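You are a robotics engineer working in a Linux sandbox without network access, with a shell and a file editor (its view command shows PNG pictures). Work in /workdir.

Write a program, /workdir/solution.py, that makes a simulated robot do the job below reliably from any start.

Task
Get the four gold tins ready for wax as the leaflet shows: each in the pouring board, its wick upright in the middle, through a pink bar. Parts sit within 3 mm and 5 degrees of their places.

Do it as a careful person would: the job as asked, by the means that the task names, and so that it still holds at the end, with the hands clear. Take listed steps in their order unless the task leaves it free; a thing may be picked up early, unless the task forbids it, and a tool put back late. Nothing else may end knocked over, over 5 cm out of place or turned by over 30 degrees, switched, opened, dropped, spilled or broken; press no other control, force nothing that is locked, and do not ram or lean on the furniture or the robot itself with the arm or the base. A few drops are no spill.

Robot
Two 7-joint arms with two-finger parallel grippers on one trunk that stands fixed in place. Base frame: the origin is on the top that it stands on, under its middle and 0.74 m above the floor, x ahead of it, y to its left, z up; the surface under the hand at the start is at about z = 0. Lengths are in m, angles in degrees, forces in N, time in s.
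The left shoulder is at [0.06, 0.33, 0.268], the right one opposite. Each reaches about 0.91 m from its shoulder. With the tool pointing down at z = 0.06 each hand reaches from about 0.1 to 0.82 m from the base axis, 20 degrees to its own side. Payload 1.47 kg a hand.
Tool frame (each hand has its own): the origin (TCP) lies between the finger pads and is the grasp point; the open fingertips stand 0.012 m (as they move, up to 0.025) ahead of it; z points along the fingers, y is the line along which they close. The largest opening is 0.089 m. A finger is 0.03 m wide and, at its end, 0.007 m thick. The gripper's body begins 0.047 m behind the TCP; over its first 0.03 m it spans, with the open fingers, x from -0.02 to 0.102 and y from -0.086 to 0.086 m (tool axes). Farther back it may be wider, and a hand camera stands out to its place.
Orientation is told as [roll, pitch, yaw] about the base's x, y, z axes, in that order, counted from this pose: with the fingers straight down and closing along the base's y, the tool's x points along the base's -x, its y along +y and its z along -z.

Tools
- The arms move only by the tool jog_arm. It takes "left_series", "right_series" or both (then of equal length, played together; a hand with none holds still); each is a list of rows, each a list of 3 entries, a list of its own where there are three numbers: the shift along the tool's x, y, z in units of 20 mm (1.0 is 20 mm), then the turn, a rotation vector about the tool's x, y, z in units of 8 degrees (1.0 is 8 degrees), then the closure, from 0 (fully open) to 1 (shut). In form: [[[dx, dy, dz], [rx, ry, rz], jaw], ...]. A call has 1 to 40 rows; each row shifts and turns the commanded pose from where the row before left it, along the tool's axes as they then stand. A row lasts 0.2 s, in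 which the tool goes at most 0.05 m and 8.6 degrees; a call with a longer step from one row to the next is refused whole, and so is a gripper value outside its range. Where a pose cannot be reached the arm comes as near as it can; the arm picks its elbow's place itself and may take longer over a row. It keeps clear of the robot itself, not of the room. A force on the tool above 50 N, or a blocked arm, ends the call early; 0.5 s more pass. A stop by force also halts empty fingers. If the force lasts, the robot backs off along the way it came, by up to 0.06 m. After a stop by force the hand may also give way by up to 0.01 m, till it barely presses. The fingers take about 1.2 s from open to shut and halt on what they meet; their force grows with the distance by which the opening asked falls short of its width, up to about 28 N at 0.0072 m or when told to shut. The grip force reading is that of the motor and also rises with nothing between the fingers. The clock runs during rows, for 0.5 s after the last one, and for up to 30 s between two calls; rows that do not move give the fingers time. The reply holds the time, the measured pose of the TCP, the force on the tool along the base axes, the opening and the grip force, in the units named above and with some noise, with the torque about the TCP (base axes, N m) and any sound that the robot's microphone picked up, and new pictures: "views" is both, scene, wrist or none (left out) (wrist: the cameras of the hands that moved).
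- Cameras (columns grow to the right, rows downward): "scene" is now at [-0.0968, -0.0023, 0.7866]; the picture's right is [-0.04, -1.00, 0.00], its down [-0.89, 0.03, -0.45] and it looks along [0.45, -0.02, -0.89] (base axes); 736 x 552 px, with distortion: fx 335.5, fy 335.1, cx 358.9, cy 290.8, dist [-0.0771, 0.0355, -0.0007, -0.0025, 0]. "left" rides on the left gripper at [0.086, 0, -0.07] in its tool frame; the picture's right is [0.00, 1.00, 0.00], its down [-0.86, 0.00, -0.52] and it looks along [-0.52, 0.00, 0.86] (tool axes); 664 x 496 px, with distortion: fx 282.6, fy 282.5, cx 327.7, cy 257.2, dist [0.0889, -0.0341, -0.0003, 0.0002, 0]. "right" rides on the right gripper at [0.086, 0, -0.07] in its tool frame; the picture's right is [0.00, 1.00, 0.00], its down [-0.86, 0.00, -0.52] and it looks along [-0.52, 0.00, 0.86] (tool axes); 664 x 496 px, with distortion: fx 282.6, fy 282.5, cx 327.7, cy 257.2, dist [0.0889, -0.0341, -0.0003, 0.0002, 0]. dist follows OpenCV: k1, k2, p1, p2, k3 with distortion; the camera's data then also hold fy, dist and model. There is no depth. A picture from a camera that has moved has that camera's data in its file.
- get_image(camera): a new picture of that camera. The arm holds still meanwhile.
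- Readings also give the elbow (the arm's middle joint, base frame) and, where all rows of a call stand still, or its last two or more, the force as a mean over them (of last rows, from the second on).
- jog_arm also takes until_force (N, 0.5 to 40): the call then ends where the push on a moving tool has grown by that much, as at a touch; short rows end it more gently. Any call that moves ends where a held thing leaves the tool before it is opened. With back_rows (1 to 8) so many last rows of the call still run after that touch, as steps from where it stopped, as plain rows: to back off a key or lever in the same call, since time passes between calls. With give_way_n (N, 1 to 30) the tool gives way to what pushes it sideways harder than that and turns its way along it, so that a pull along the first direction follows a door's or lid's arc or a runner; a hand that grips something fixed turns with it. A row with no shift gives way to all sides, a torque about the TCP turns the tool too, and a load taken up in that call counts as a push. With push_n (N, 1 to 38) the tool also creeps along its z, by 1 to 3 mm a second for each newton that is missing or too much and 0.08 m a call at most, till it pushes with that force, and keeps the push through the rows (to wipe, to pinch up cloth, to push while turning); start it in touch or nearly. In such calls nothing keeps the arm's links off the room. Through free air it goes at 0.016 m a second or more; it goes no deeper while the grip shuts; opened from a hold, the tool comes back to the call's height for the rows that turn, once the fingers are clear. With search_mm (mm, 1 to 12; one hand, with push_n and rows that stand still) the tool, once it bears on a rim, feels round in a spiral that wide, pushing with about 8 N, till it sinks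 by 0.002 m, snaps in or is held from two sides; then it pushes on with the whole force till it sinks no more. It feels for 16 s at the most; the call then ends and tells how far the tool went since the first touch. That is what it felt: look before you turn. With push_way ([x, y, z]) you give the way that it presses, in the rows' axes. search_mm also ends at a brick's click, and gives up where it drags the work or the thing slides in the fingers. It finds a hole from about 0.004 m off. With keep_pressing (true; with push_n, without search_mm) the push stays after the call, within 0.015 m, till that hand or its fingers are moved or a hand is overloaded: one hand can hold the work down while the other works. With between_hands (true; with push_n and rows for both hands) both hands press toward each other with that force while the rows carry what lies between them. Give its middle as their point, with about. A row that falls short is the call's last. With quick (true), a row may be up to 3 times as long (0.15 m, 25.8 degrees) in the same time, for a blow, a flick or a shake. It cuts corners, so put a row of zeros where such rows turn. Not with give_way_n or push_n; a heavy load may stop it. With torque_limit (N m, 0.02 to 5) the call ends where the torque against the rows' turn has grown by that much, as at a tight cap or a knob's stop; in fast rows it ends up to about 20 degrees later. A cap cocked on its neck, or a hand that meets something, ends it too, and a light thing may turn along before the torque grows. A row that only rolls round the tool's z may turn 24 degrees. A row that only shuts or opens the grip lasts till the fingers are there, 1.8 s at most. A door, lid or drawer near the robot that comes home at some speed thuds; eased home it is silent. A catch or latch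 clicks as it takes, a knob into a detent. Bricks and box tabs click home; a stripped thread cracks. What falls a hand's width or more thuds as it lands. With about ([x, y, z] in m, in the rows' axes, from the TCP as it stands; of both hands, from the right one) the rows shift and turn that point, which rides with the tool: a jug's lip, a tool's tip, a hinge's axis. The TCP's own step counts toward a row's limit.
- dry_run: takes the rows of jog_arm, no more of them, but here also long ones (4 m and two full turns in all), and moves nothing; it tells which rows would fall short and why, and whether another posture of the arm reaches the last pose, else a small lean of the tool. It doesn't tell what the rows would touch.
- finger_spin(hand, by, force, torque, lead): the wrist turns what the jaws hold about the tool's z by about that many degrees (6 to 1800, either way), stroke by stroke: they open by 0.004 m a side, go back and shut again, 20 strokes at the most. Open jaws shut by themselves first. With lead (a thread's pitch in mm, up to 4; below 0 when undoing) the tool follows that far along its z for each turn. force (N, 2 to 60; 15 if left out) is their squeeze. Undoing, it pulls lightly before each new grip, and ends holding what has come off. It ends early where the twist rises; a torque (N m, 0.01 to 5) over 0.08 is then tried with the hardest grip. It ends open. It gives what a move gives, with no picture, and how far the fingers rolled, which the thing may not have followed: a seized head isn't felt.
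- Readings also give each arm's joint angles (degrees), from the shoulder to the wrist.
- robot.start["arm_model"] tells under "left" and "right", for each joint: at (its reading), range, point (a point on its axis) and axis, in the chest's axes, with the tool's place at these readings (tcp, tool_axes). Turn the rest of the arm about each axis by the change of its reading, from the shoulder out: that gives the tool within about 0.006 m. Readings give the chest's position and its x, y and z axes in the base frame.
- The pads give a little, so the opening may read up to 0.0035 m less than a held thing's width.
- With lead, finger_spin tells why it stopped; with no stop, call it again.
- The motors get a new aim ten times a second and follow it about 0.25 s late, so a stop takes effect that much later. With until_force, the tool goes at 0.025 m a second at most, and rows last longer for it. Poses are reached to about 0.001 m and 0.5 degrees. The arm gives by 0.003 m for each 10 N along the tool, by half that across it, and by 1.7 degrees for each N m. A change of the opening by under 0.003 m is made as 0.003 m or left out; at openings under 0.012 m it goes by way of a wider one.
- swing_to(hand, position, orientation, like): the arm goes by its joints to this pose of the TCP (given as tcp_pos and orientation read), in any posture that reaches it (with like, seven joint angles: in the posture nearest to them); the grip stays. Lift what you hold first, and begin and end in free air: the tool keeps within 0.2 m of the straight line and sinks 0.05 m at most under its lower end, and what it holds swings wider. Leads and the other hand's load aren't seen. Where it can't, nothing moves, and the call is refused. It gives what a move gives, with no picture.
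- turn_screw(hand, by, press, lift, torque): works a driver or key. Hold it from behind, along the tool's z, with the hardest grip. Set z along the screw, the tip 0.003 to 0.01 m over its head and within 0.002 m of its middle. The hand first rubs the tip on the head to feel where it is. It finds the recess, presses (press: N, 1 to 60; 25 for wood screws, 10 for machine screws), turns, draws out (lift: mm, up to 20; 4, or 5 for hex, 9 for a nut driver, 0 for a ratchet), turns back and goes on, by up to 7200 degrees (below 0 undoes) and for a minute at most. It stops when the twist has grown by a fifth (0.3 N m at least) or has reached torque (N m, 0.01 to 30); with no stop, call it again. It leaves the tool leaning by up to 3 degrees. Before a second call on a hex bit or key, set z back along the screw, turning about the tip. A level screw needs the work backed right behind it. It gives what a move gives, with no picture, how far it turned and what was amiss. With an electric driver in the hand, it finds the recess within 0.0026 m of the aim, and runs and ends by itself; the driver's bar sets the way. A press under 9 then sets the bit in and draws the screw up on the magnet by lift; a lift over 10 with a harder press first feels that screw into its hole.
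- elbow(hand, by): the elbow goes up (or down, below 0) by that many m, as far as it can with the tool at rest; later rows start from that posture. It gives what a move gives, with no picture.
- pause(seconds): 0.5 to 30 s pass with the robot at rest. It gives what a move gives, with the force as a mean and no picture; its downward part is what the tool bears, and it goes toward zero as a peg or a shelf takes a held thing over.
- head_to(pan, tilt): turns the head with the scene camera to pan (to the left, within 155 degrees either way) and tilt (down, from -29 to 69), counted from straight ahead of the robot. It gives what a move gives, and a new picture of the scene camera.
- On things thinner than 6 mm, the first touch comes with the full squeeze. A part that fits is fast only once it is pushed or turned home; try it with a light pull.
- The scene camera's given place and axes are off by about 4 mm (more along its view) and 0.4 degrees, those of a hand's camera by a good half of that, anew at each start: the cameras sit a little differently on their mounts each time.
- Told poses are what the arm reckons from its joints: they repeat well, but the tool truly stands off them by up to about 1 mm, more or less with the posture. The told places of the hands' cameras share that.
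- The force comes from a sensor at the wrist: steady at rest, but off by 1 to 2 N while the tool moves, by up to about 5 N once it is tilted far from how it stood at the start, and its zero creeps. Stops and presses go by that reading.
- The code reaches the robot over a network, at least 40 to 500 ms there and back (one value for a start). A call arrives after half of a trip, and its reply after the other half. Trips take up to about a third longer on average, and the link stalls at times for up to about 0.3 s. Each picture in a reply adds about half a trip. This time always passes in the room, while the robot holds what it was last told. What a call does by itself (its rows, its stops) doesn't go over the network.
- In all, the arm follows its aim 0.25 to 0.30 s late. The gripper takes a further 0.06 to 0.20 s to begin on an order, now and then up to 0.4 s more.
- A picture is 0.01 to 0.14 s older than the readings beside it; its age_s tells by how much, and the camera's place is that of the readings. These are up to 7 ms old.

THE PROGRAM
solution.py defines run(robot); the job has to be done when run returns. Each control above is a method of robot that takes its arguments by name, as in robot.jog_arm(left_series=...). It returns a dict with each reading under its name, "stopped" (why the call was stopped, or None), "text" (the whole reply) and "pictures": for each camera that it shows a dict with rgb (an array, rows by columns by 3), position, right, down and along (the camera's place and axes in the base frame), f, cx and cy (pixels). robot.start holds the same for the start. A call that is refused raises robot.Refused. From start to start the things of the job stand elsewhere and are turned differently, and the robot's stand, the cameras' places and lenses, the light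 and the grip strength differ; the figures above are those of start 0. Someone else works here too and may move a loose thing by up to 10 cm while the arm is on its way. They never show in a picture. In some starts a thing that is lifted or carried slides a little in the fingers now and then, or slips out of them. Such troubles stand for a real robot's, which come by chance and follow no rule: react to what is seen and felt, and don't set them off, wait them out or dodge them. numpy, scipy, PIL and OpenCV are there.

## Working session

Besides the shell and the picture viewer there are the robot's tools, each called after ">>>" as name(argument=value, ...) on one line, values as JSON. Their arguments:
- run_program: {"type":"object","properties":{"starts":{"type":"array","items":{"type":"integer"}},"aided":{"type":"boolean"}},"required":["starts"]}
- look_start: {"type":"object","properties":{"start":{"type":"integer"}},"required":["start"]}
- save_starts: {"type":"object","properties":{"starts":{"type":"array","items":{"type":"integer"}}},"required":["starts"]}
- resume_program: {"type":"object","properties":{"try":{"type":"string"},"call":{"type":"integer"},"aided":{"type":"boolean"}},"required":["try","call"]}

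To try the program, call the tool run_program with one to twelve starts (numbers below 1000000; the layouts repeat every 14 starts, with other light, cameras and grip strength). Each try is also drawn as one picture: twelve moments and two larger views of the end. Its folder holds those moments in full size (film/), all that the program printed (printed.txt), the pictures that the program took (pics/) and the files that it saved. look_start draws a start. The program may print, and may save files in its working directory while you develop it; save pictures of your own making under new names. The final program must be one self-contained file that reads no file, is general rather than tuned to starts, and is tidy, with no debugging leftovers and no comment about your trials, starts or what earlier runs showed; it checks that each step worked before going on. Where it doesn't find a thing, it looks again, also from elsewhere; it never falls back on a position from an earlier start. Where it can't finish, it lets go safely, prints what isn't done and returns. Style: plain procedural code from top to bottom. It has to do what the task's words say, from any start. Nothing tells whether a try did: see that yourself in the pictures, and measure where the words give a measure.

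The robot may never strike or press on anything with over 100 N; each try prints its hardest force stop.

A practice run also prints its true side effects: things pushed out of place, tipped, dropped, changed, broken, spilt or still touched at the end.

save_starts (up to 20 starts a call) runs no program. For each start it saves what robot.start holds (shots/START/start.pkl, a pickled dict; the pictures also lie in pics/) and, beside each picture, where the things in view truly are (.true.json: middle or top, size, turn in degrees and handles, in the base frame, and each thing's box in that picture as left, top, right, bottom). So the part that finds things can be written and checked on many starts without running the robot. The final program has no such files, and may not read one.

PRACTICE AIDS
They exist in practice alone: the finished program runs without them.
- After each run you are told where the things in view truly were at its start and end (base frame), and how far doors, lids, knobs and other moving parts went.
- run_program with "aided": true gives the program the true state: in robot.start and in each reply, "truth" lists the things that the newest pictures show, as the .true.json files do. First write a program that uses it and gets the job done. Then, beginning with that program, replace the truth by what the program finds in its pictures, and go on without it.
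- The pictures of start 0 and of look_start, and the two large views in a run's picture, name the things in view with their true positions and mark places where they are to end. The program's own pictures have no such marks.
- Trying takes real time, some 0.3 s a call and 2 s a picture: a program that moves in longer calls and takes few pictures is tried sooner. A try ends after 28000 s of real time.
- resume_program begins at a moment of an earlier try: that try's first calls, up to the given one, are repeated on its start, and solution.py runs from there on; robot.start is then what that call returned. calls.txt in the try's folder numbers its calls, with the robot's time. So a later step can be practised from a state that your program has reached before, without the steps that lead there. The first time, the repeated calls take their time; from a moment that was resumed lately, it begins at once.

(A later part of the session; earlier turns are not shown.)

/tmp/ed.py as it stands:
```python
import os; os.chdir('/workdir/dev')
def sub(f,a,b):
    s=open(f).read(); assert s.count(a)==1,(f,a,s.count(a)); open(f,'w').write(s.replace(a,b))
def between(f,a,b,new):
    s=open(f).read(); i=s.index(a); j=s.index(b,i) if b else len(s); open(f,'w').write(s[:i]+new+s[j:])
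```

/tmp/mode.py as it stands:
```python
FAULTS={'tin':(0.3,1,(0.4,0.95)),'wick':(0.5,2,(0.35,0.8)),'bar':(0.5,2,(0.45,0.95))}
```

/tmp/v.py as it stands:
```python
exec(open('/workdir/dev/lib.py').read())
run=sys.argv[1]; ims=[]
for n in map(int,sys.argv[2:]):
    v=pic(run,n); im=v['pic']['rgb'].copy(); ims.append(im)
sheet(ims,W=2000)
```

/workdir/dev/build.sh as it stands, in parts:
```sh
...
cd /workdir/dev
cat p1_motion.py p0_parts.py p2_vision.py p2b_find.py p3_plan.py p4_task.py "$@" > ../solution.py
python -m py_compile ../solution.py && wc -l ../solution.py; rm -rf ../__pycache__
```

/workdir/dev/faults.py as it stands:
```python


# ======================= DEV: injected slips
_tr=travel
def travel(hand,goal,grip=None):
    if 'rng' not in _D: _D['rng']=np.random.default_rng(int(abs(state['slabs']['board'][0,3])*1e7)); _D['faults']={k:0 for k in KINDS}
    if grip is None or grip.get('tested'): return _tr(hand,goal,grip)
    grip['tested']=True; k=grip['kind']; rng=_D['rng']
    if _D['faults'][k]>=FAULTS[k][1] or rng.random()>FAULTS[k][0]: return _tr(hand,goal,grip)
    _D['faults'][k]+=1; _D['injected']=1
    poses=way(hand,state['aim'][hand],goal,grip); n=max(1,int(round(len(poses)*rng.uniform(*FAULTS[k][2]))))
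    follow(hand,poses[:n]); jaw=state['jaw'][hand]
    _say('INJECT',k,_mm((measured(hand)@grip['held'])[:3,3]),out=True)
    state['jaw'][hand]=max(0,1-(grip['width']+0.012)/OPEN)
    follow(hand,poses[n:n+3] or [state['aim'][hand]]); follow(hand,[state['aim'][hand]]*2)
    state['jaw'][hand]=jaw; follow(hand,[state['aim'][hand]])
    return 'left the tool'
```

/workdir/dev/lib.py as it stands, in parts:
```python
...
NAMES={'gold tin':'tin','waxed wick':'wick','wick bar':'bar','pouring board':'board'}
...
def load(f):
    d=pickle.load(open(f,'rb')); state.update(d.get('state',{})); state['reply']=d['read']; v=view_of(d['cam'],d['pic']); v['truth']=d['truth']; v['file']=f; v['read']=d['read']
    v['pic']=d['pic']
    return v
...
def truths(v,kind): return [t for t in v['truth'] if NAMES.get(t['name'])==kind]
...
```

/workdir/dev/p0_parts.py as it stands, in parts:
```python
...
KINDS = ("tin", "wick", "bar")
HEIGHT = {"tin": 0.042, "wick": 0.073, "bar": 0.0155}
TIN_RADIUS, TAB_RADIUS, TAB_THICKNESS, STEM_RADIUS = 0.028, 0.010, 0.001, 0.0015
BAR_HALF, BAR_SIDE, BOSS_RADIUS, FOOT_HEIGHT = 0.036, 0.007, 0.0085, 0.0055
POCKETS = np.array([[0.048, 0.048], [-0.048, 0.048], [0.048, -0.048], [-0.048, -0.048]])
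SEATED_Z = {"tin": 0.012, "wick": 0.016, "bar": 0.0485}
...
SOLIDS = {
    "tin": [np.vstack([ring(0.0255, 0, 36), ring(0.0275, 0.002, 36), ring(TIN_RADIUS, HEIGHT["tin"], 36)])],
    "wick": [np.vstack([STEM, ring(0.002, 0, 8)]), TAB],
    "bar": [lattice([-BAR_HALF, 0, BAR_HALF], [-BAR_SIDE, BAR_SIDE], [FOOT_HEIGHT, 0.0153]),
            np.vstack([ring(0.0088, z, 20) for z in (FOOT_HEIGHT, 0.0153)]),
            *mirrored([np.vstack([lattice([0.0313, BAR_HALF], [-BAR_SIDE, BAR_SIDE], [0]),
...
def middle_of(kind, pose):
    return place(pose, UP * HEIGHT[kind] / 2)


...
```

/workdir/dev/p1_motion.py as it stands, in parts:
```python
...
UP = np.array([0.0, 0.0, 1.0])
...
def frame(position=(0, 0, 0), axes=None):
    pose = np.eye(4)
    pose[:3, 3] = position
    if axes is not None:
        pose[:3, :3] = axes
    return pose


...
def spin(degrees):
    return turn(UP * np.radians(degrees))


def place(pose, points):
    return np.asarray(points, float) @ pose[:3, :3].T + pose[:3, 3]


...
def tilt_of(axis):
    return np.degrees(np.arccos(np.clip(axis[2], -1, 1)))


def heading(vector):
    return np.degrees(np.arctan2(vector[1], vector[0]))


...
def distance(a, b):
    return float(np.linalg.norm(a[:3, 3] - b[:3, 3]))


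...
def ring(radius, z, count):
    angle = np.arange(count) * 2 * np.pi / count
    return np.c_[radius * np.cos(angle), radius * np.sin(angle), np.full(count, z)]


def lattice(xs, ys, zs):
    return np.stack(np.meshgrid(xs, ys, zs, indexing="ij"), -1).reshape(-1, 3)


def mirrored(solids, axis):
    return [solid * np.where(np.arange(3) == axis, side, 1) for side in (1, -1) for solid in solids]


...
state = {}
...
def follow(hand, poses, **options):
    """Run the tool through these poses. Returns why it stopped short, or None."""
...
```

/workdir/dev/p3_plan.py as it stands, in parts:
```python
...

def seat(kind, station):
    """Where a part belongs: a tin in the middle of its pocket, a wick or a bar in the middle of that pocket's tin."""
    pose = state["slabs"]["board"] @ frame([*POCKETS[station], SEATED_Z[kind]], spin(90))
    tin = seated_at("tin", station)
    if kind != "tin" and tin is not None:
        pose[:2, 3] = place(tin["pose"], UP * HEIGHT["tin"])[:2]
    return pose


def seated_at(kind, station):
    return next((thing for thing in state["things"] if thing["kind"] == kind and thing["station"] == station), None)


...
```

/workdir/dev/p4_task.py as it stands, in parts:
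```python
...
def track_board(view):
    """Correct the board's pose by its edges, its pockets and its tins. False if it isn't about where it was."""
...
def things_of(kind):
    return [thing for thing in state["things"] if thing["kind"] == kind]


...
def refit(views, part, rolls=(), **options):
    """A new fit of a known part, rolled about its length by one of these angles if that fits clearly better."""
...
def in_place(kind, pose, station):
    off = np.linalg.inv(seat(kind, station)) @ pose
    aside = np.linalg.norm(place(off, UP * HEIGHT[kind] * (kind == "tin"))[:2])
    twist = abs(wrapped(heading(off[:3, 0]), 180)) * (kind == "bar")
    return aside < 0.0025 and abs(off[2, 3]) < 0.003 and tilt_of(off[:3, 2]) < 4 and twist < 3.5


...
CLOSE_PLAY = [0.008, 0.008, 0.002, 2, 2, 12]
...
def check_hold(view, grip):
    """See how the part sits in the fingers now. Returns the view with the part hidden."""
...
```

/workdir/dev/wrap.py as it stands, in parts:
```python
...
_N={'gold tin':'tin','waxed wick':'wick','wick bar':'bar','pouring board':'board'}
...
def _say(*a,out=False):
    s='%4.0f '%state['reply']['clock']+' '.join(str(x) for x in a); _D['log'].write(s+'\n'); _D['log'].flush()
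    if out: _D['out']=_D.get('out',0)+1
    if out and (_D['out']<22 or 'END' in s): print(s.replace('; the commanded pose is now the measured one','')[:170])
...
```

```bash
cd /workdir/dev; cat > /tmp/acc.py <<'E'
exec(open('/workdir/dev/lib.py').read())
np.set_printoptions(precision=1)
R={k:[] for k in KINDS}
for run in sorted(sum([glob.glob('/workdir/runs/%s_*'%p) for p in sys.argv[1:]],[])):
    fs=sorted(glob.glob(run+'/*.pkl')); D=[pickle.load(open(f,'rb')) for f in fs]
    for i,(f,d) in enumerate(zip(fs,D)):
        if 'aim_again' not in f or i+1>=len(fs) or 'inspect' not in fs[i+1]: continue
        g=d['state']['grip']; k=g['kind']; st=g['station']; e=D[i+1]
        tb=[t for t in e['truth'] if t['name']=='pouring board'][0]
        yaw=heading(e['state']['slabs']['board'][:3,0]); 
        # board yaw: mean of own estimates while the board stands still
        ys=[heading(x['state']['slabs']['board'][:3,0]) for x in D[2:] if any(t['name']=='pouring board' and t['centre']==tb['centre'] and t['yaw']==tb['yaw'] for t in x['truth'])]
        yaw=np.median(ys); pocket=place(frame(tb['centre'],spin(yaw)),np.r_[POCKETS[st],0])
        near=lambda kind:np.array(min([t['centre'] for t in e['truth'] if NAMES.get(t['name'])==kind],key=lambda c:np.linalg.norm((c-pocket)[:2])))
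        p,t=near(k),near('tin'); tool=g['goal']@np.linalg.inv(g['held']); A=spin(heading(tool[:3,0]))
        goal=e['state']['things'][-1]['pose']
        R[k].append(np.r_[(p-pocket)[:2],(p-t)[:2],((p-pocket)@A)[:2],((p-t)@A)[:2],(p-goal[:3,3])[:2],((p-goal[:3,3])@A)[:2],(goal[:3,3]-pocket)[:2],tilt_of(-tool[:3,2])/1000,g['width']]*1000)
        if np.linalg.norm((p-pocket)[:2])>.0024: print(run[14:],f[-23:-14],k,st,R[k][-1])
print('         p-pocket   p-tin  | tool: p-pocket  p-tin | p-goal  tool p-goal | goal-pocket')
for k in KINDS:
    a=np.array(R[k]); print(k,len(a),'mean',a.mean(0)); print('         sd',a.std(0)); print('   dist pocket',np.percentile(np.hypot(a[:,0],a[:,1]),[50,90,100]),'tin',np.percentile(np.hypot(a[:,2],a[:,3]),[50,90,100]))
pickle.dump(R,open('/tmp/acc.pkl','wb'))
E
python /tmp/acc.py 014 015
```

```text
014_start29 048_right wick 3 [ 2.5 -0.5  1.   0.   1.4 -2.2  0.7 -0.7  0.6 -0.5  0.1 -0.8  1.9 -0.   0.8  3. ]
014_start29 073_right bar 3 [ 3.5  0.5  2.   1.   3.5  0.5  2.   1.   1.6  0.3  1.6  0.3  1.9  0.1 30.7 72. ]
014_start30 065_right bar 2 [ 2.4  0.3  2.   0.   2.4  0.3  2.  -0.1  2.9 -0.1  2.9 -0.2 -0.5  0.5  3.7 72. ]
014_start30 069_right bar 3 [ 2.3  0.6  2.   1.   2.4  0.5  2.   0.9  2.   0.9  2.   0.8  0.4 -0.3  1.5 72. ]
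014_start36 033_right wick 1 [ 2.4 -1.   1.   0.   2.2  1.3  0.6  0.8  0.7 -0.5  0.8  0.2  1.7 -0.4  0.6  3. ]
014_start40 085_right bar 2 [-0.5  2.4 -1.   1.  -2.4 -0.4 -1.  -1.  -0.8  0.9 -0.9 -0.7  0.2  1.6 30.1 14. ]
014_start40 097_right bar 3 [ 2.4  0.5  2.   0.   2.4  0.4  2.  -0.1  1.4  0.   1.4 -0.   1.1  0.5 27.9 72. ]
015_start32 052_right bar 0 [ 2.5  0.5  1.   1.   2.6  0.4  1.   1.   0.6  0.4  0.6  0.4  1.9  0.1  0.4 72. ]
015_start32 060_right bar 2 [ 2.5 -0.5  2.  -1.   2.5 -0.6  2.  -1.   0.4 -0.8  0.4 -0.8  2.   0.2 17.9 72. ]
015_start33 038_right wick 2 [2.5 1.4 1.  1.  2.4 1.5 0.9 1.  0.5 0.8 0.4 0.8 2.  0.6 9.6 3. ]
015_start33 055_right bar 2 [ 2.5  1.4  1.   1.   2.4  1.5  0.9  1.   0.2  0.9  0.2  0.9  2.3  0.5  0.2 72. ]
015_start37 037_right wick 2 [ 1.6  2.4  1.   1.   2.   2.1  1.2  0.8  2.   1.6  2.3  1.2 -0.4  0.8  9.5  3. ]
015_start37 054_right bar 2 [ 2.6  1.4  2.   0.   2.5  1.6  2.   0.1  2.4  0.8  2.4  0.9  0.1  0.6  0.2 72. ]
015_start41 064_right bar 3 [ 3.3  0.7  2.   0.   3.1  1.5  1.9  0.5  1.7  0.7  1.5  1.1  1.6  0.  17.2 72. ]
         p-pocket   p-tin  | tool: p-pocket  p-tin | p-goal  tool p-goal | goal-pocket
tin 56 mean [ 0.3 -0.2  0.   0.   0.2  0.1  0.   0.   0.1 -0.2 -0.  -0.   0.2 -0.   5.9 56. ]
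         sd [0.7 0.7 0.  0.  0.7 0.7 0.  0.  0.8 0.6 0.8 0.6 0.5 0.5 6.2 0. ]
   dist pocket [0.7 1.6 1.8] tin [0. 0. 0.]
wick 56 mean [ 0.4 -0.2  0.1 -0.1  0.5 -0.1  0.2  0.   0.1 -0.1  0.2 -0.2  0.3 -0.1  4.4  3. ]
         sd [1.1 0.9 0.7 0.5 1.  1.  0.7 0.6 0.8 0.7 0.9 0.7 0.9 0.6 6.3 0. ]
   dist pocket [1.4 2.4 2.9] tin [1.  1.4 1.4]
bar 56 mean [ 1.1  0.2  0.7  0.2  1.   0.1  0.6  0.1  0.8  0.2  0.8  0.1  0.3 -0.   9.  67. ]
         sd [ 1.   0.9  0.8  0.6  1.2  0.8  0.9  0.6  0.8  0.6  0.9  0.6  0.9  0.6 10.2 15.9]
   dist pocket [1.6 2.5 3.6] tin [1.  2.  2.2]
```

```bash
cd /workdir/dev; cat > /tmp/hold.py <<'E'
exec(open('/workdir/dev/lib.py').read())
np.set_printoptions(precision=2)
R={k:[] for k in KINDS}
for run in sorted(sum([glob.glob('/workdir/runs/%s_*'%p) for p in sys.argv[1:]],[])):
    fs=sorted(glob.glob(run+'/*.pkl'))
    for i,f in enumerate(fs):
        if 'aim_again' not in f or 'take' not in fs[i-1]: continue
        v=load(f); g=state['grip']; k=g['kind']; tool=v['tool']
        if g['station'] is None or not truths(v,k): continue
        A=spin(heading(tool[:3,0]))
        def err(): 
            m=middle_of(k,tool@g['held']); t=min(truths(v,k),key=lambda t:np.linalg.norm(m-t['centre'])); return (m-t['centre'])@A
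        e0=err(); w=check_hold(v,g); e1=err()
        tb=truths(v,'board')[0]; b0=(place(state['slabs']['board'],[0,0,.011])-tb['centre'])@A; track_board(w); b1=(place(state['slabs']['board'],[0,0,.011])-tb['centre'])@A
        if np.linalg.norm(e1)<.006: R[k].append(np.r_[e0,e1,b0,b1,(e1-b1)[:2],g['width']/10]*1000)
print('       held before | held after | board before | board after | rel')
for k in KINDS:
    a=np.array(R[k]); a=a[a[:,-1]>7] if k=='bar' else a
    print(k,len(a),'mean',a.mean(0)); print('         sd',a.std(0))
E
python /tmp/hold.py 014 015
```

```text
       held before | held after | board before | board after | rel
tin 56 mean [ 0.1   0.03  0.27  0.11  0.06  0.17  0.    0.22 -0.36  0.27  0.24 -0.41 -0.15 -0.18  5.6 ]
         sd [0.83 0.5  1.3  0.7  0.51 0.52 0.55 0.64 0.41 0.49 0.51 0.42 0.65 0.52 0.  ]
wick 56 mean [-0.06  0.08 -0.06 -0.29  0.14 -0.13  0.14  0.07 -0.34  0.08  0.25 -0.38 -0.37 -0.11  0.3 ]
         sd [0.79 0.5  0.64 0.7  0.53 0.96 0.54 0.55 0.42 0.58 0.54 0.44 0.76 0.46 0.  ]
bar 51 mean [-0.41 -0.07 -0.25 -0.86 -0.07 -0.52  0.08  0.12 -0.47  0.03  0.18 -0.43 -0.89 -0.25  7.2 ]
         sd [0.72 0.43 0.87 0.48 0.41 0.54 0.65 0.46 0.39 0.71 0.4  0.4  0.61 0.46 0.  ]
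```

```bash
cd /workdir/dev; cat > /tmp/hold2.py <<'E'
exec(open('/workdir/dev/lib.py').read())
import copy
np.set_printoptions(precision=2)
def solids(dx,dy,dz,db):
    H,S,F,T=BAR_HALF-dx,BAR_SIDE-dy,FOOT_HEIGHT+db,0.0153-dz
    return [lattice([-H, 0, H], [-S, S], [F, T]),np.vstack([ring(0.0088-dy, z, 20) for z in (F, T)]),
            *mirrored([np.vstack([lattice([0.0313, H], [-S, S], [0+db]),lattice([0.0278, H], [-S, S], [0.0064])])], 0)]
C=[]
for run in sorted(glob.glob('/workdir/runs/01[45]_*')):
    fs=sorted(glob.glob(run+'/*.pkl'))
    for i,f in enumerate(fs[:-1]):
        if 'aim_again' in f and 'take' in fs[i-1] and 'inspect' in fs[i+1]:
            d=pickle.load(open(f,'rb'))
            if d['state']['grip']['width']>.07: C.append((fs[i-2],f,fs[i+1]))
C=C[::2]
P=[(0,0,0,0),(.0003,0,0,0),(.0003,.0002,.0001,.0001),(.0004,.0002,0,0),(.0005,.0003,.0001,.0002)]
R={p:[] for p in P}
for a,b,c in C:
    va=load(a); pa=min(things_of('bar'),key=lambda t:distance(t['pose'],va['tool'])); sa=dict(state)
    vb=load(b); sb=dict(state); vc=load(c); sc=dict(state); pc=state['things'][-1]
    def err(v,pose):
        m=middle_of('bar',pose); t=min(truths(v,'bar'),key=lambda t:np.linalg.norm(m-t['centre'])); return ((m-t['centre'])@spin(heading(v['tool'][:3,0])))[[0,2]]*1000
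    for p in P:
        SOLIDS['bar']=solids(*p)
        state.update(sa); f=refit([va],pa,play=CLOSE_PLAY)
        state.update(sb); g=copy.deepcopy(state['grip']); check_hold(vb,g)
        state.update(sc); h=refit([vc],pc,play=[0.005,0.005,0.003,2.5,2.5,6])
        R[p].append(np.r_[err(va,f['pose']),f['match'],err(vb,vb['tool']@g['held']),err(vc,h['pose']),h['match']])
for p in P: print(p,np.mean(R[p],0),np.std(R[p],0)[[0,1,3,4,5,6]])
E
python /tmp/hold2.py
```

```text
(0, 0, 0, 0) [-0.53 -0.26  0.93 -0.93 -0.47 -0.56 -0.84  0.92] [0.67 0.46 0.51 0.49 0.48 0.33]
(0.0003, 0, 0, 0) [-0.07  0.42  0.92 -0.33 -0.04 -0.12  0.    0.91] [0.64 0.47 0.53 0.47 0.49 0.33]
(0.0003, 0.0002, 0.0001, 0.0001) [ 0.23  0.91  0.9  -0.06  0.2   0.21  0.61  0.92] [0.63 0.49 0.52 0.42 0.49 0.35]
(0.0004, 0.0002, 0, 0) [0.34 1.02 0.92 0.07 0.26 0.29 0.76 0.92] [0.65 0.49 0.55 0.43 0.49 0.37]
(0.0005, 0.0003, 0.0001, 0.0002) [0.68 1.56 0.88 0.51 0.59 0.7  1.49 0.91] [0.64 0.48 0.54 0.43 0.49 0.37]
```

```bash
cd /workdir/dev; python - <<'E'
exec(open('/tmp/ed.py').read())
sub('p0_parts.py','= 0.036, 0.007, 0.0085, 0.0055','= 0.0357, 0.0069, 0.0085, 0.0055')
between('p3_plan.py','def seat(','def seated_at','''def seat(kind, station):
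    """Where a part belongs. A tin has some play in its pocket, so its wick and its bar go between the middles of the two."""
    pose = state["slabs"]["board"] @ frame([*POCKETS[station], SEATED_Z[kind]], spin(90))
    tin = seated_at("tin", station)
    if kind != "tin" and tin is not None:
        pose[:2, 3] = (pose[:2, 3] + place(tin["pose"], UP * HEIGHT["tin"])[:2]) / 2
    return pose


''')
sub('p4_task.py','return aside < 0.0025 and','return aside < (0.0027 if kind == "tin" else 0.0022) and')
E
cat >> wrap.py <<'E'
    T=(robot.get_image(camera='scene').get('truth') or []); tb=[t for t in T if t['name']=='pouring board']
    if tb and 'board' in state['slabs']:
        P=place(frame(tb[0]['centre'],spin(heading(state['slabs']['board'][:3,0]))),np.c_[POCKETS,np.zeros(4)])
        _say('END off',[(k,[round(1000*min([np.linalg.norm(np.subtract(t['centre'],[*p[:2],SEATED_Z[k]+HEIGHT[k]/2])) for t in T if _N.get(t['name'])==k]+[.999]),1) for p in P.tolist()]) for k in KINDS].__repr__().replace('np.float64',''),out=True)
E
echo "FAULTS={'tin':(0.3,1,(0.4,0.95)),'wick':(0.7,3,(0.45,0.95)),'bar':(0.3,1,(0.45,0.95))}" > /tmp/mode.py; ./build.sh wrap.py faults.py /tmp/mode.py
```

```text
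1540 ../solution.py
```

>>> run_program(starts=[42,43,44,45], aided=true)

```text
start 42: the program ran to its end; ended at 703 s after 506 calls; force stops 0; side effects: none; picture: runs/016_start42/film.png
truly, at the start (base frame, m): pouring board middle [0.284, -0.129, 0.011], turned -96.0 degrees; gold tin middle [0.239, 0.311, 0.027], turned 89.0 degrees; waxed wick middle [0.196, -0.303, 0.043], turned -90.0 degrees; gold tin middle [0.353, 0.343, 0.027], turned -50.0 degrees; waxed wick middle [0.252, -0.303, 0.043], turned -90.0 degrees; wick bar middle [0.252, -0.4, 0.014], turned -90.0 degrees; gold tin middle [0.234, 0.231, 0.027], turned -90.0 degrees; waxed wick middle [0.308, -0.303, 0.043], turned -90.0 degrees; wick bar middle [0.308, -0.4, 0.014], turned -90.0 degrees; gold tin middle [0.381, 0.221, 0.026], turned -100.0 degrees; waxed wick middle [0.364, -0.303, 0.043], turned -90.0 degrees; wick bar middle [0.405, -0.368, 0.011], turned -154.0 degrees; wick leaflet middle [0.526, -0.082, 0.133], turned -93.0 degrees; wick board middle [0.28, -0.365, 0.003], turned -90.0 degrees; kraft card bundle middle [0.6, -0.46, 0.017], turned -88.0 degrees
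truly, at the end (base frame, m): pouring board middle [0.284, -0.129, 0.011], turned -96.0 degrees; gold tin middle [0.337, -0.087, 0.033], turned 54.0 degrees; waxed wick middle [0.328, -0.181, 0.053], turned -69.0 degrees; wick bar middle [0.329, -0.181, 0.056], turned 85.0 degrees; gold tin middle [0.242, -0.075, 0.033], turned -119.0 degrees; waxed wick middle [0.232, -0.172, 0.053], turned -56.0 degrees; wick bar middle [0.243, -0.075, 0.056], turned -96.0 degrees; gold tin middle [0.231, -0.171, 0.033], turned -152.0 degrees; waxed wick middle [0.337, -0.087, 0.053], turned -25.0 degrees; wick bar middle [0.232, -0.171, 0.056], turned -96.0 degrees; gold tin middle [0.328, -0.181, 0.033], turned -177.0 degrees; waxed wick middle [0.242, -0.075, 0.053], turned -42.0 degrees; wick bar middle [0.337, -0.086, 0.056], turned -96.0 degrees; wick board middle [0.28, -0.365, 0.003], turned -90.0 degrees
  52 MOVE left tin [233.0, 217.0, 31.1] tilt 89 -> None cost 24 w 56 lean 20/54
  57 take tin False 0.078 pic 10
  72 SEARCH 11 -> 12 pics 12 14 tin None at [313.1, 258.6, 27.3] tilt 1.1 err [0.1, 0.6, 0.3] truetilt 0
  91 INJECT tin [348.0, -13.4, 59.3]
 109 SEARCH 11 -> 12 pics 18 20 tin None at [341.4, -8.1, 25.3] tilt 174.1 err [1.4, 4.9, -5.7] truetilt 30
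 109 MOVE left tin [341.4, -8.1, 25.3] tilt 174 -> None cost 64 w 56 lean 52/33
 115 take tin False 0.0784 pic 21
 130 SEARCH 11 -> 12 pics 23 25 tin None at [341.6, -11.6, 28.0] tilt 165.3 err [1.6, 1.4, -3.0] truetilt 30
 130 MOVE left tin [341.6, -11.6, 28.0] tilt 165 -> None cost 62 w 56 lean 60/18
 136 take tin False 0.0784 pic 26
 151 SEARCH 11 -> 12 pics 28 30 tin None at [341.5, -11.8, 28.0] tilt 165.1 err [1.5, 1.2, -3.0] truetilt 30
 151 MOVE left tin [341.5, -11.8, 28.0] tilt 165 -> None cost 63 w 56 lean 30/30
 187 SEARCH 11 -> 12 pics 35 37 tin None at [297.8, 92.0, 27.8] tilt 92.8 err [-0.2, -1.0, -0.2] truetilt 90
 187 MOVE left tin [297.8, 92.0, 27.8] tilt 93 -> None cost 18 w 56 lean 30/48
 222 SEARCH 11 -> 12 pics 42 44 tin None at [299.9, 90.6, 21.6] tilt 0.7 err [-0.1, 0.6, 0.6] truetilt 0
 342 INJECT wick [332.3, -116.8, 72.8]
 365 SEARCH 11 -> 12 pics 65 67 wick None at [330.0, -109.7, 54.4] tilt 18.0 err [-0.0, 0.3, 0.4] truetilt 18
 368 take wick False 0.0221 pic 68
 384 SEARCH 11 -> 12 pics 70 72 wick None at [330.1, -109.9, 54.1] tilt 18.0 err [0.1, 0.1, 0.1] truetilt 18
 396 INJECT wick [337.4, -90.1, 73.6]
 417 SEARCH 11 -> 12 pics 76 78 wick 0 at [336.6, -87.9, 53.2] tilt 0.2 err [-0.4, 0.1, 0.2] truetilt 0
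 703 END pics 128 min elbow 0.318 cpu 57
 703 END off [('tin', [(1.7), (2.4), (0.5), (1.7)]), ('wick', [(1.8), (2.4), (0.7), (0.7)]), ('bar', [(1.0), (3.1), (1.6), (1.5)])]

start 43: the program ran to its end; ended at 576 s after 382 calls; force stops 0; side effects: none; picture: runs/016_start43/film.png
truly, at the start (base frame, m): pouring board middle [0.291, -0.086, 0.011], turned -91.0 degrees; gold tin middle [0.178, 0.417, 0.026], turned 171.0 degrees; waxed wick middle [0.203, -0.253, 0.043], turned -93.0 degrees; wick bar middle [0.19, -0.322, 0.014], turned -105.0 degrees; gold tin middle [0.363, 0.372, 0.027], turned -151.0 degrees; waxed wick middle [0.259, -0.256, 0.043], turned -93.0 degrees; wick bar middle [0.254, -0.353, 0.014], turned -93.0 degrees; gold tin middle [0.239, 0.282, 0.027], turned -88.0 degrees; waxed wick middle [0.315, -0.259, 0.043], turned -93.0 degrees; wick bar middle [0.313, -0.342, 0.014], turned 119.0 degrees; gold tin middle [0.334, 0.248, 0.027], turned -30.0 degrees; waxed wick middle [0.371, -0.262, 0.043], turned -93.0 degrees; wick bar middle [0.394, -0.401, 0.011], turned -11.0 degrees; wick leaflet middle [0.554, -0.06, 0.133], turned -86.0 degrees; kraft card bundle middle [0.6, -0.41, 0.017], turned -88.0 degrees; wick board middle [0.283, -0.319, 0.003], turned -93.0 degrees
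truly, at the end (base frame, m): pouring board middle [0.291, -0.087, 0.011], turned -90.0 degrees; gold tin middle [0.243, -0.039, 0.033], turned 0.0 degrees; waxed wick middle [0.34, -0.135, 0.053], turned -79.0 degrees; wick bar middle [0.339, -0.038, 0.056], turned -90.0 degrees; gold tin middle [0.339, -0.039, 0.033], turned 148.0 degrees; waxed wick middle [0.339, -0.039, 0.053], turned -56.0 degrees; wick bar middle [0.339, -0.135, 0.056], turned -91.0 degrees; gold tin middle [0.243, -0.134, 0.033], turned -138.0 degrees; waxed wick middle [0.243, -0.04, 0.053], turned -60.0 degrees; wick bar middle [0.244, -0.04, 0.056], turned -90.0 degrees; gold tin middle [0.34, -0.135, 0.033], turned -87.0 degrees; waxed wick middle [0.242, -0.133, 0.053], turned -64.0 degrees; wick bar middle [0.242, -0.134, 0.056], turned 89.0 degrees
 225 INJECT wick [246.5, -54.5, 72.8]
 247 SEARCH 11 -> 12 pics 37 39 wick None at [238.7, -19.6, 49.2] tilt 39.5 err [-0.3, -0.6, -0.8] truetilt 40
 304 INJECT wick [263.7, -155.5, 72.2]
 324 SEARCH 11 -> 12 pics 51 53 wick None at [228.1, -126.6, 47.0] tilt 43.1 err [1.1, -1.6, -2.0] truetilt 43
 338 INJECT wick [245.8, -137.2, 72.9]
 361 SEARCH 11 -> 12 pics 57 59 wick None at [260.2, -147.4, 50.4] tilt 34.2 err [-0.8, -0.4, -1.6] truetilt 35
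 366 take wick False 0.022 pic 60
 381 SEARCH 11 -> 12 pics 62 64 wick None at [260.6, -147.7, 50.9] tilt 34.1 err [-0.4, -0.7, -1.1] truetilt 35
 428 INJECT bar [316.6, -80.9, 107.7]
 450 SEARCH 11 -> 12 pics 73 75 bar None at [315.9, -72.7, 46.9] tilt 34.3 err [-1.1, 0.3, -1.1] truetilt 38 dyaw -0.0
 450 MOVE right bar [315.9, -72.7, 46.9] tilt 34 -> 0 cost 29 w 17 lean 34/0
 576 END pics 92 min elbow 0.4251 cpu 41
 576 END off [('tin', [(0.7), (0.7), (1.6), (0.7)]), ('wick', [(0.9), (1.6), (1.6), (1.7)]), ('bar', [(1.6), (1.6), (0.7), (0.8)])]

start 44: the program ran to its end; ended at 303 s after 162 calls; force stops 0; side effects: none; picture: runs/016_start44/film.png
truly, at the start (base frame, m): pouring board middle [0.343, -0.14, 0.011], turned -88.0 degrees; gold tin middle [0.264, 0.371, 0.026], turned 28.0 degrees; waxed wick middle [0.246, -0.303, 0.043], turned -90.0 degrees; wick bar middle [0.241, -0.365, 0.014], turned 148.0 degrees; gold tin middle [0.432, 0.375, 0.025], turned -92.0 degrees; waxed wick middle [0.302, -0.303, 0.043], turned -90.0 degrees; wick bar middle [0.302, -0.4, 0.014], turned -90.0 degrees; gold tin middle [0.272, 0.244, 0.027], turned -11.0 degrees; waxed wick middle [0.358, -0.303, 0.043], turned -90.0 degrees; wick bar middle [0.358, -0.4, 0.014], turned -90.0 degrees; gold tin middle [0.43, 0.196, 0.026], turned 167.0 degrees; waxed wick middle [0.439, -0.312, 0.043], turned -10.0 degrees; wick bar middle [0.431, -0.429, 0.011], turned -34.0 degrees; wick leaflet middle [0.609, -0.104, 0.133], turned -89.0 degrees; wick board middle [0.33, -0.365, 0.003], turned -90.0 degrees; kraft card bundle middle [0.65, -0.46, 0.017], turned -88.0 degrees
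truly, at the end (base frame, m): pouring board middle [0.342, -0.14, 0.011], turned -88.0 degrees; gold tin middle [0.297, -0.19, 0.033], turned -63.0 degrees; waxed wick middle [0.246, -0.303, 0.043], turned -90.0 degrees; wick bar middle [0.241, -0.365, 0.014], turned 148.0 degrees; gold tin middle [0.293, -0.093, 0.033], turned -159.0 degrees; waxed wick middle [0.302, -0.303, 0.043], turned -90.0 degrees; wick bar middle [0.302, -0.4, 0.014], turned -90.0 degrees; gold tin middle [0.391, -0.187, 0.033], turned -39.0 degrees; waxed wick middle [0.357, -0.303, 0.043], turned -99.0 degrees; wick bar middle [0.358, -0.4, 0.014], turned -90.0 degrees; gold tin middle [0.389, -0.091, 0.033], turned 133.0 degrees; waxed wick middle [0.439, -0.312, 0.043], turned -10.0 degrees; wick bar middle [0.431, -0.429, 0.011], turned -34.0 degrees
  69 take tin False 0.0781 pic 10
  88 SEARCH 11 -> 12 pics 12 14 tin None at [459.6, 145.6, 20.7] tilt 0.4 err [0.6, -0.4, -0.3] truetilt 0
 104 INJECT tin [419.5, -53.7, 38.0]
 133 SEARCH 11 -> 12 pics 18 20 tin None at [420.5, -54.1, 42.7] tilt 0.8 err [0.5, -0.1, -0.3] truetilt 0
 293   stop right stopped in row 5 (right hand): the held thing left the tool [-16.2, -109.2, -18.1] [-0.5, 0.1, 0.1]
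 293 INJECT wick [364.1, -259.6, 53.8]
The robot refused a move: row 1 steps farther than a row can; nothing moved
Not done: 4 of the 4 wicks are not in place.
Not done: 4 of the 4 bars are not in place.
 302 END pics 40 min elbow 0.2761 cpu 18
 302 END off [('tin', [(0.8), (0.8), (0.8), (1.5)]), ('wick', [(215.0), (209.9), (121.9), (114.1)]), ('bar', [(313.9), (279.5), (220.3), (188.6)])]

start 45: the program ran to its end; ended at 503 s after 338 calls; force stops 0; side effects: none; picture: runs/016_start45/film.png
truly, at the start (base frame, m): pouring board middle [0.324, -0.087, 0.011], turned -78.0 degrees; gold tin middle [0.247, 0.403, 0.027], turned -137.0 degrees; waxed wick middle [0.253, -0.253, 0.043], turned -92.0 degrees; gold tin middle [0.38, 0.346, 0.027], turned -148.0 degrees; waxed wick middle [0.309, -0.256, 0.043], turned -92.0 degrees; wick bar middle [0.312, -0.33, 0.014], turned -85.0 degrees; gold tin middle [0.271, 0.309, 0.027], turned 121.0 degrees; waxed wick middle [0.365, -0.258, 0.043], turned -92.0 degrees; wick bar middle [0.361, -0.355, 0.014], turned -92.0 degrees; gold tin middle [0.361, 0.241, 0.027], turned -177.0 degrees; waxed wick middle [0.421, -0.261, 0.043], turned -92.0 degrees; wick bar middle [0.449, -0.35, 0.011], turned -7.0 degrees; wick leaflet middle [0.614, -0.04, 0.133], turned -90.0 degrees; wick board middle [0.335, -0.319, 0.003], turned -92.0 degrees; kraft card bundle middle [0.65, -0.41, 0.017], turned -88.0 degrees
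truly, at the end (base frame, m): pouring board middle [0.324, -0.087, 0.011], turned -78.0 degrees; gold tin middle [0.269, -0.049, 0.033], turned 144.0 degrees; waxed wick middle [0.361, -0.029, 0.053], turned -52.0 degrees; wick bar middle [0.381, -0.124, 0.056], turned 101.0 degrees; gold tin middle [0.362, -0.03, 0.033], turned 152.0 degrees; waxed wick middle [0.381, -0.124, 0.053], turned -74.0 degrees; wick bar middle [0.287, -0.143, 0.056], turned -79.0 degrees; gold tin middle [0.287, -0.144, 0.033], turned 69.0 degrees; waxed wick middle [0.288, -0.144, 0.053], turned -59.0 degrees; wick bar middle [0.362, -0.03, 0.056], turned -79.0 degrees; gold tin middle [0.38, -0.124, 0.033], turned 137.0 degrees; waxed wick middle [0.268, -0.049, 0.053], turned -59.0 degrees; wick bar middle [0.269, -0.05, 0.056], turned 101.0 degrees
 186 INJECT wick [347.6, -94.2, 72.1]
 210 SEARCH 11 -> 12 pics 30 32 wick None at [347.2, -95.1, 58.5] tilt 0.3 err [-0.8, 0.9, -0.5] truetilt 0
 222 INJECT wick [371.7, -117.1, 73.4]
 246 SEARCH 11 -> 12 pics 36 38 wick 2 at [379.6, -123.2, 49.6] tilt 1.1 err [-1.4, 0.8, -3.4] truetilt 0
 259 INJECT wick [363.0, -170.8, 92.4]
 283 SEARCH 11 -> 12 pics 42 44 wick None at [361.8, -167.4, 56.1] tilt 0.3 err [-1.2, 0.6, -2.9] truetilt 0
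 370 INJECT bar [336.0, -178.6, 72.2]
 392 SEARCH 11 -> 12 pics 61 63 bar None at [331.8, -190.7, 20.8] tilt 20.3 err [-0.2, 0.3, -0.2] truetilt 22 dyaw 0.6
 503 END pics 80 min elbow 0.4439 cpu 37
 503 END off [('tin', [(0.7), (1.7), (0.8), (0.6)]), ('wick', [(1.5), (1.0), (0.8), (1.6)]), ('bar', [(0.7), (1.7), (0.6), (0.8)])]
```

```bash
cd /workdir/dev; python - <<'E'
exec(open('/tmp/ed.py').read())
sub('faults.py','''    follow(hand,poses[:n]); jaw''','''    r=follow(hand,poses[:n])
    if r: return r
    jaw''')
E
grep -E "pic (7|8|9|10|18|19|20|21|26|68) |found tin|refit" ../runs/016_start42/log.txt | head -42 | cut -c1-150; python /tmp/v.py 016_start42 18 19 20 21 26 68
```

```text
  26   found tin [0.64] score 0.00 seen 0.48 at [233.0, 217.0, 31.1] tilt 89.3 err [-1.0, -14.0, 4.1] truetilt 0
  44   pic 7 left <genexpr>
  47   pic 8 left <genexpr>
  52   pic 9 left <genexpr>
  52   found tin [0.81] score 0.00 seen 1.00 at [353.3, 342.7, 27.5] tilt 1.8 err [0.3, -0.3, 0.5] truetilt 0
  52   found tin [0.77] score 0.00 seen 1.00 at [238.9, 311.4, 27.5] tilt 1.3 err [-0.1, 0.4, 0.5] truetilt 0
  52   found tin [0.9] score 0.00 seen 1.00 at [381.3, 221.5, 26.8] tilt 12.0 err [0.3, 0.5, 0.8] truetilt 13
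  57   pic 10 left take
  57   refit tin False [0.21 0.  ] seen 1.00 strain 0.3 at [231.1, 218.8, 31.0] tilt 89.7 err [-59.9, -32.2, 4.0] truetilt 0
  72   refit tin True [0.74] seen 0.80 strain 0.3 at [238.8, 311.8, 26.7] tilt 1.1 err [-0.2, 0.8, -0.3] truetilt 0
  72   found tin [0.78] score 0.00 seen 0.92 at [313.1, 258.6, 27.3] tilt 1.1 err [0.1, 0.6, 0.3] truetilt 0
  80   refit tin True [0.96] seen 1.00 strain 0.3 at [381.4, 220.9, 26.2] tilt 12.1 err [0.4, -0.1, 0.2] truetilt 13
  84   refit tin True [0.98] seen 1.00 strain 0.3 at [381.2, 221.3, 26.0] tilt 12.6 err [0.2, 0.3, 0.0] truetilt 13
 103   pic 18 left <genexpr>
 106   pic 19 left <genexpr>
 109   pic 20 left <genexpr>
 109   found tin [0.5] score 0.00 seen 1.00 at [341.4, -8.1, 25.3] tilt 174.1 err [1.4, 4.9, -5.7] truetilt 30
 115   pic 21 left take
 115   refit tin False [0.35] seen 1.00 strain 0.4 at [338.3, -8.8, 25.4] tilt 174.0 err [-1.7, 4.2, -5.6] truetilt 30
 130   found tin [0.56] score 0.00 seen 1.00 at [341.6, -11.6, 28.0] tilt 165.3 err [1.6, 1.4, -3.0] truetilt 30
 136   pic 26 left take
 136   refit tin False [0.33] seen 1.00 strain 1.9 at [339.2, -13.0, 31.9] tilt 163.3 err [-0.8, -0.0, 0.9] truetilt 30
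 151   found tin [0.54] score 0.00 seen 1.00 at [341.5, -11.8, 28.0] tilt 165.1 err [1.5, 1.2, -3.0] truetilt 30
 156   refit tin True [0.63] seen 1.00 strain 0.3 at [340.3, -9.4, 28.5] tilt 164.9 err [0.3, 3.6, -2.5] truetilt 30
 160   refit tin True [0.84] seen 1.00 strain 1.7 at [340.8, -9.2, 31.9] tilt 165.5 err [0.8, 3.8, 0.9] truetilt 30
 187   found tin [0.74] score 0.00 seen 1.00 at [297.8, 92.0, 27.8] tilt 92.8 err [-0.2, -1.0, -0.2] truetilt 90
 191   refit tin True [0.94 0.54] seen 1.00 strain 1.0 at [297.8, 92.7, 28.0] tilt 90.5 err [-0.2, -0.3, -0.0] truetilt 90
 195   refit tin True [0.93 0.81] seen 1.00 strain 0.2 at [298.0, 92.8, 27.9] tilt 89.9 err [0.0, -0.2, -0.1] truetilt 90
 222   found tin [0.9] score 0.00 seen 1.00 at [299.9, 90.6, 21.6] tilt 0.7 err [-0.1, 0.6, 0.6] truetilt 0
 225   refit tin True [0.89] seen 1.00 strain 0.4 at [299.7, 90.3, 20.9] tilt 0.3 err [-0.3, 0.3, -0.1] truetilt 0
 229   refit tin True [0.98] seen 1.00 strain 0.2 at [299.6, 90.1, 20.9] tilt 0.3 err [-0.4, 0.1, -0.1] truetilt 0
 244   refit tin True [0.96] seen 1.00 strain 0.2 at [325.4, -181.8, 32.6] tilt 0.3 err [-0.6, 0.2, -0.4] truetilt 0
 249   refit tin True [0.9] seen 1.00 strain 0.4 at [313.0, 258.6, 27.1] tilt 0.3 err [-0.0, 0.6, 0.1] truetilt 0
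 253   refit tin True [0.91] seen 1.00 strain 0.2 at [313.4, 258.3, 27.1] tilt 0.2 err [0.4, 0.3, 0.1] truetilt 0
 270   refit tin True [0.97] seen 1.00 strain 0.0 at [231.0, -171.0, 32.7] tilt 0.1 err [0.0, -0.0, -0.3] truetilt 0
 275   refit tin True [0.96] seen 1.00 strain 0.7 at [238.9, 311.5, 27.4] tilt 0.7 err [-0.1, 0.5, 0.4] truetilt 0
 280   refit tin True [0.97] seen 1.00 strain 0.2 at [238.6, 311.4, 27.1] tilt 0.4 err [-0.4, 0.4, 0.1] truetilt 0
 296   refit tin True [0.98] seen 1.00 strain 0.2 at [337.2, -87.2, 33.0] tilt 0.3 err [0.2, -0.2, 0.0] truetilt 0
 300   refit tin True [0.86] seen 1.00 strain 0.5 at [353.3, 343.4, 27.0] tilt 0.7 err [0.3, 0.4, -0.0] truetilt 0
 305   refit tin True [0.99] seen 1.00 strain 0.3 at [353.3, 343.3, 26.8] tilt 0.2 err [0.3, 0.3, -0.2] truetilt 0
 321   refit tin True [0.98] seen 1.00 strain 0.1 at [242.3, -75.3, 32.8] tilt 0.3 err [0.3, -0.3, -0.2] truetilt 0
 322   refit tin True [0.99] seen 1.00 strain 0.4 at [337.7, -87.0, 32.0] tilt 0.5 err [0.7, -0.0, -1.0] truetilt 0
```

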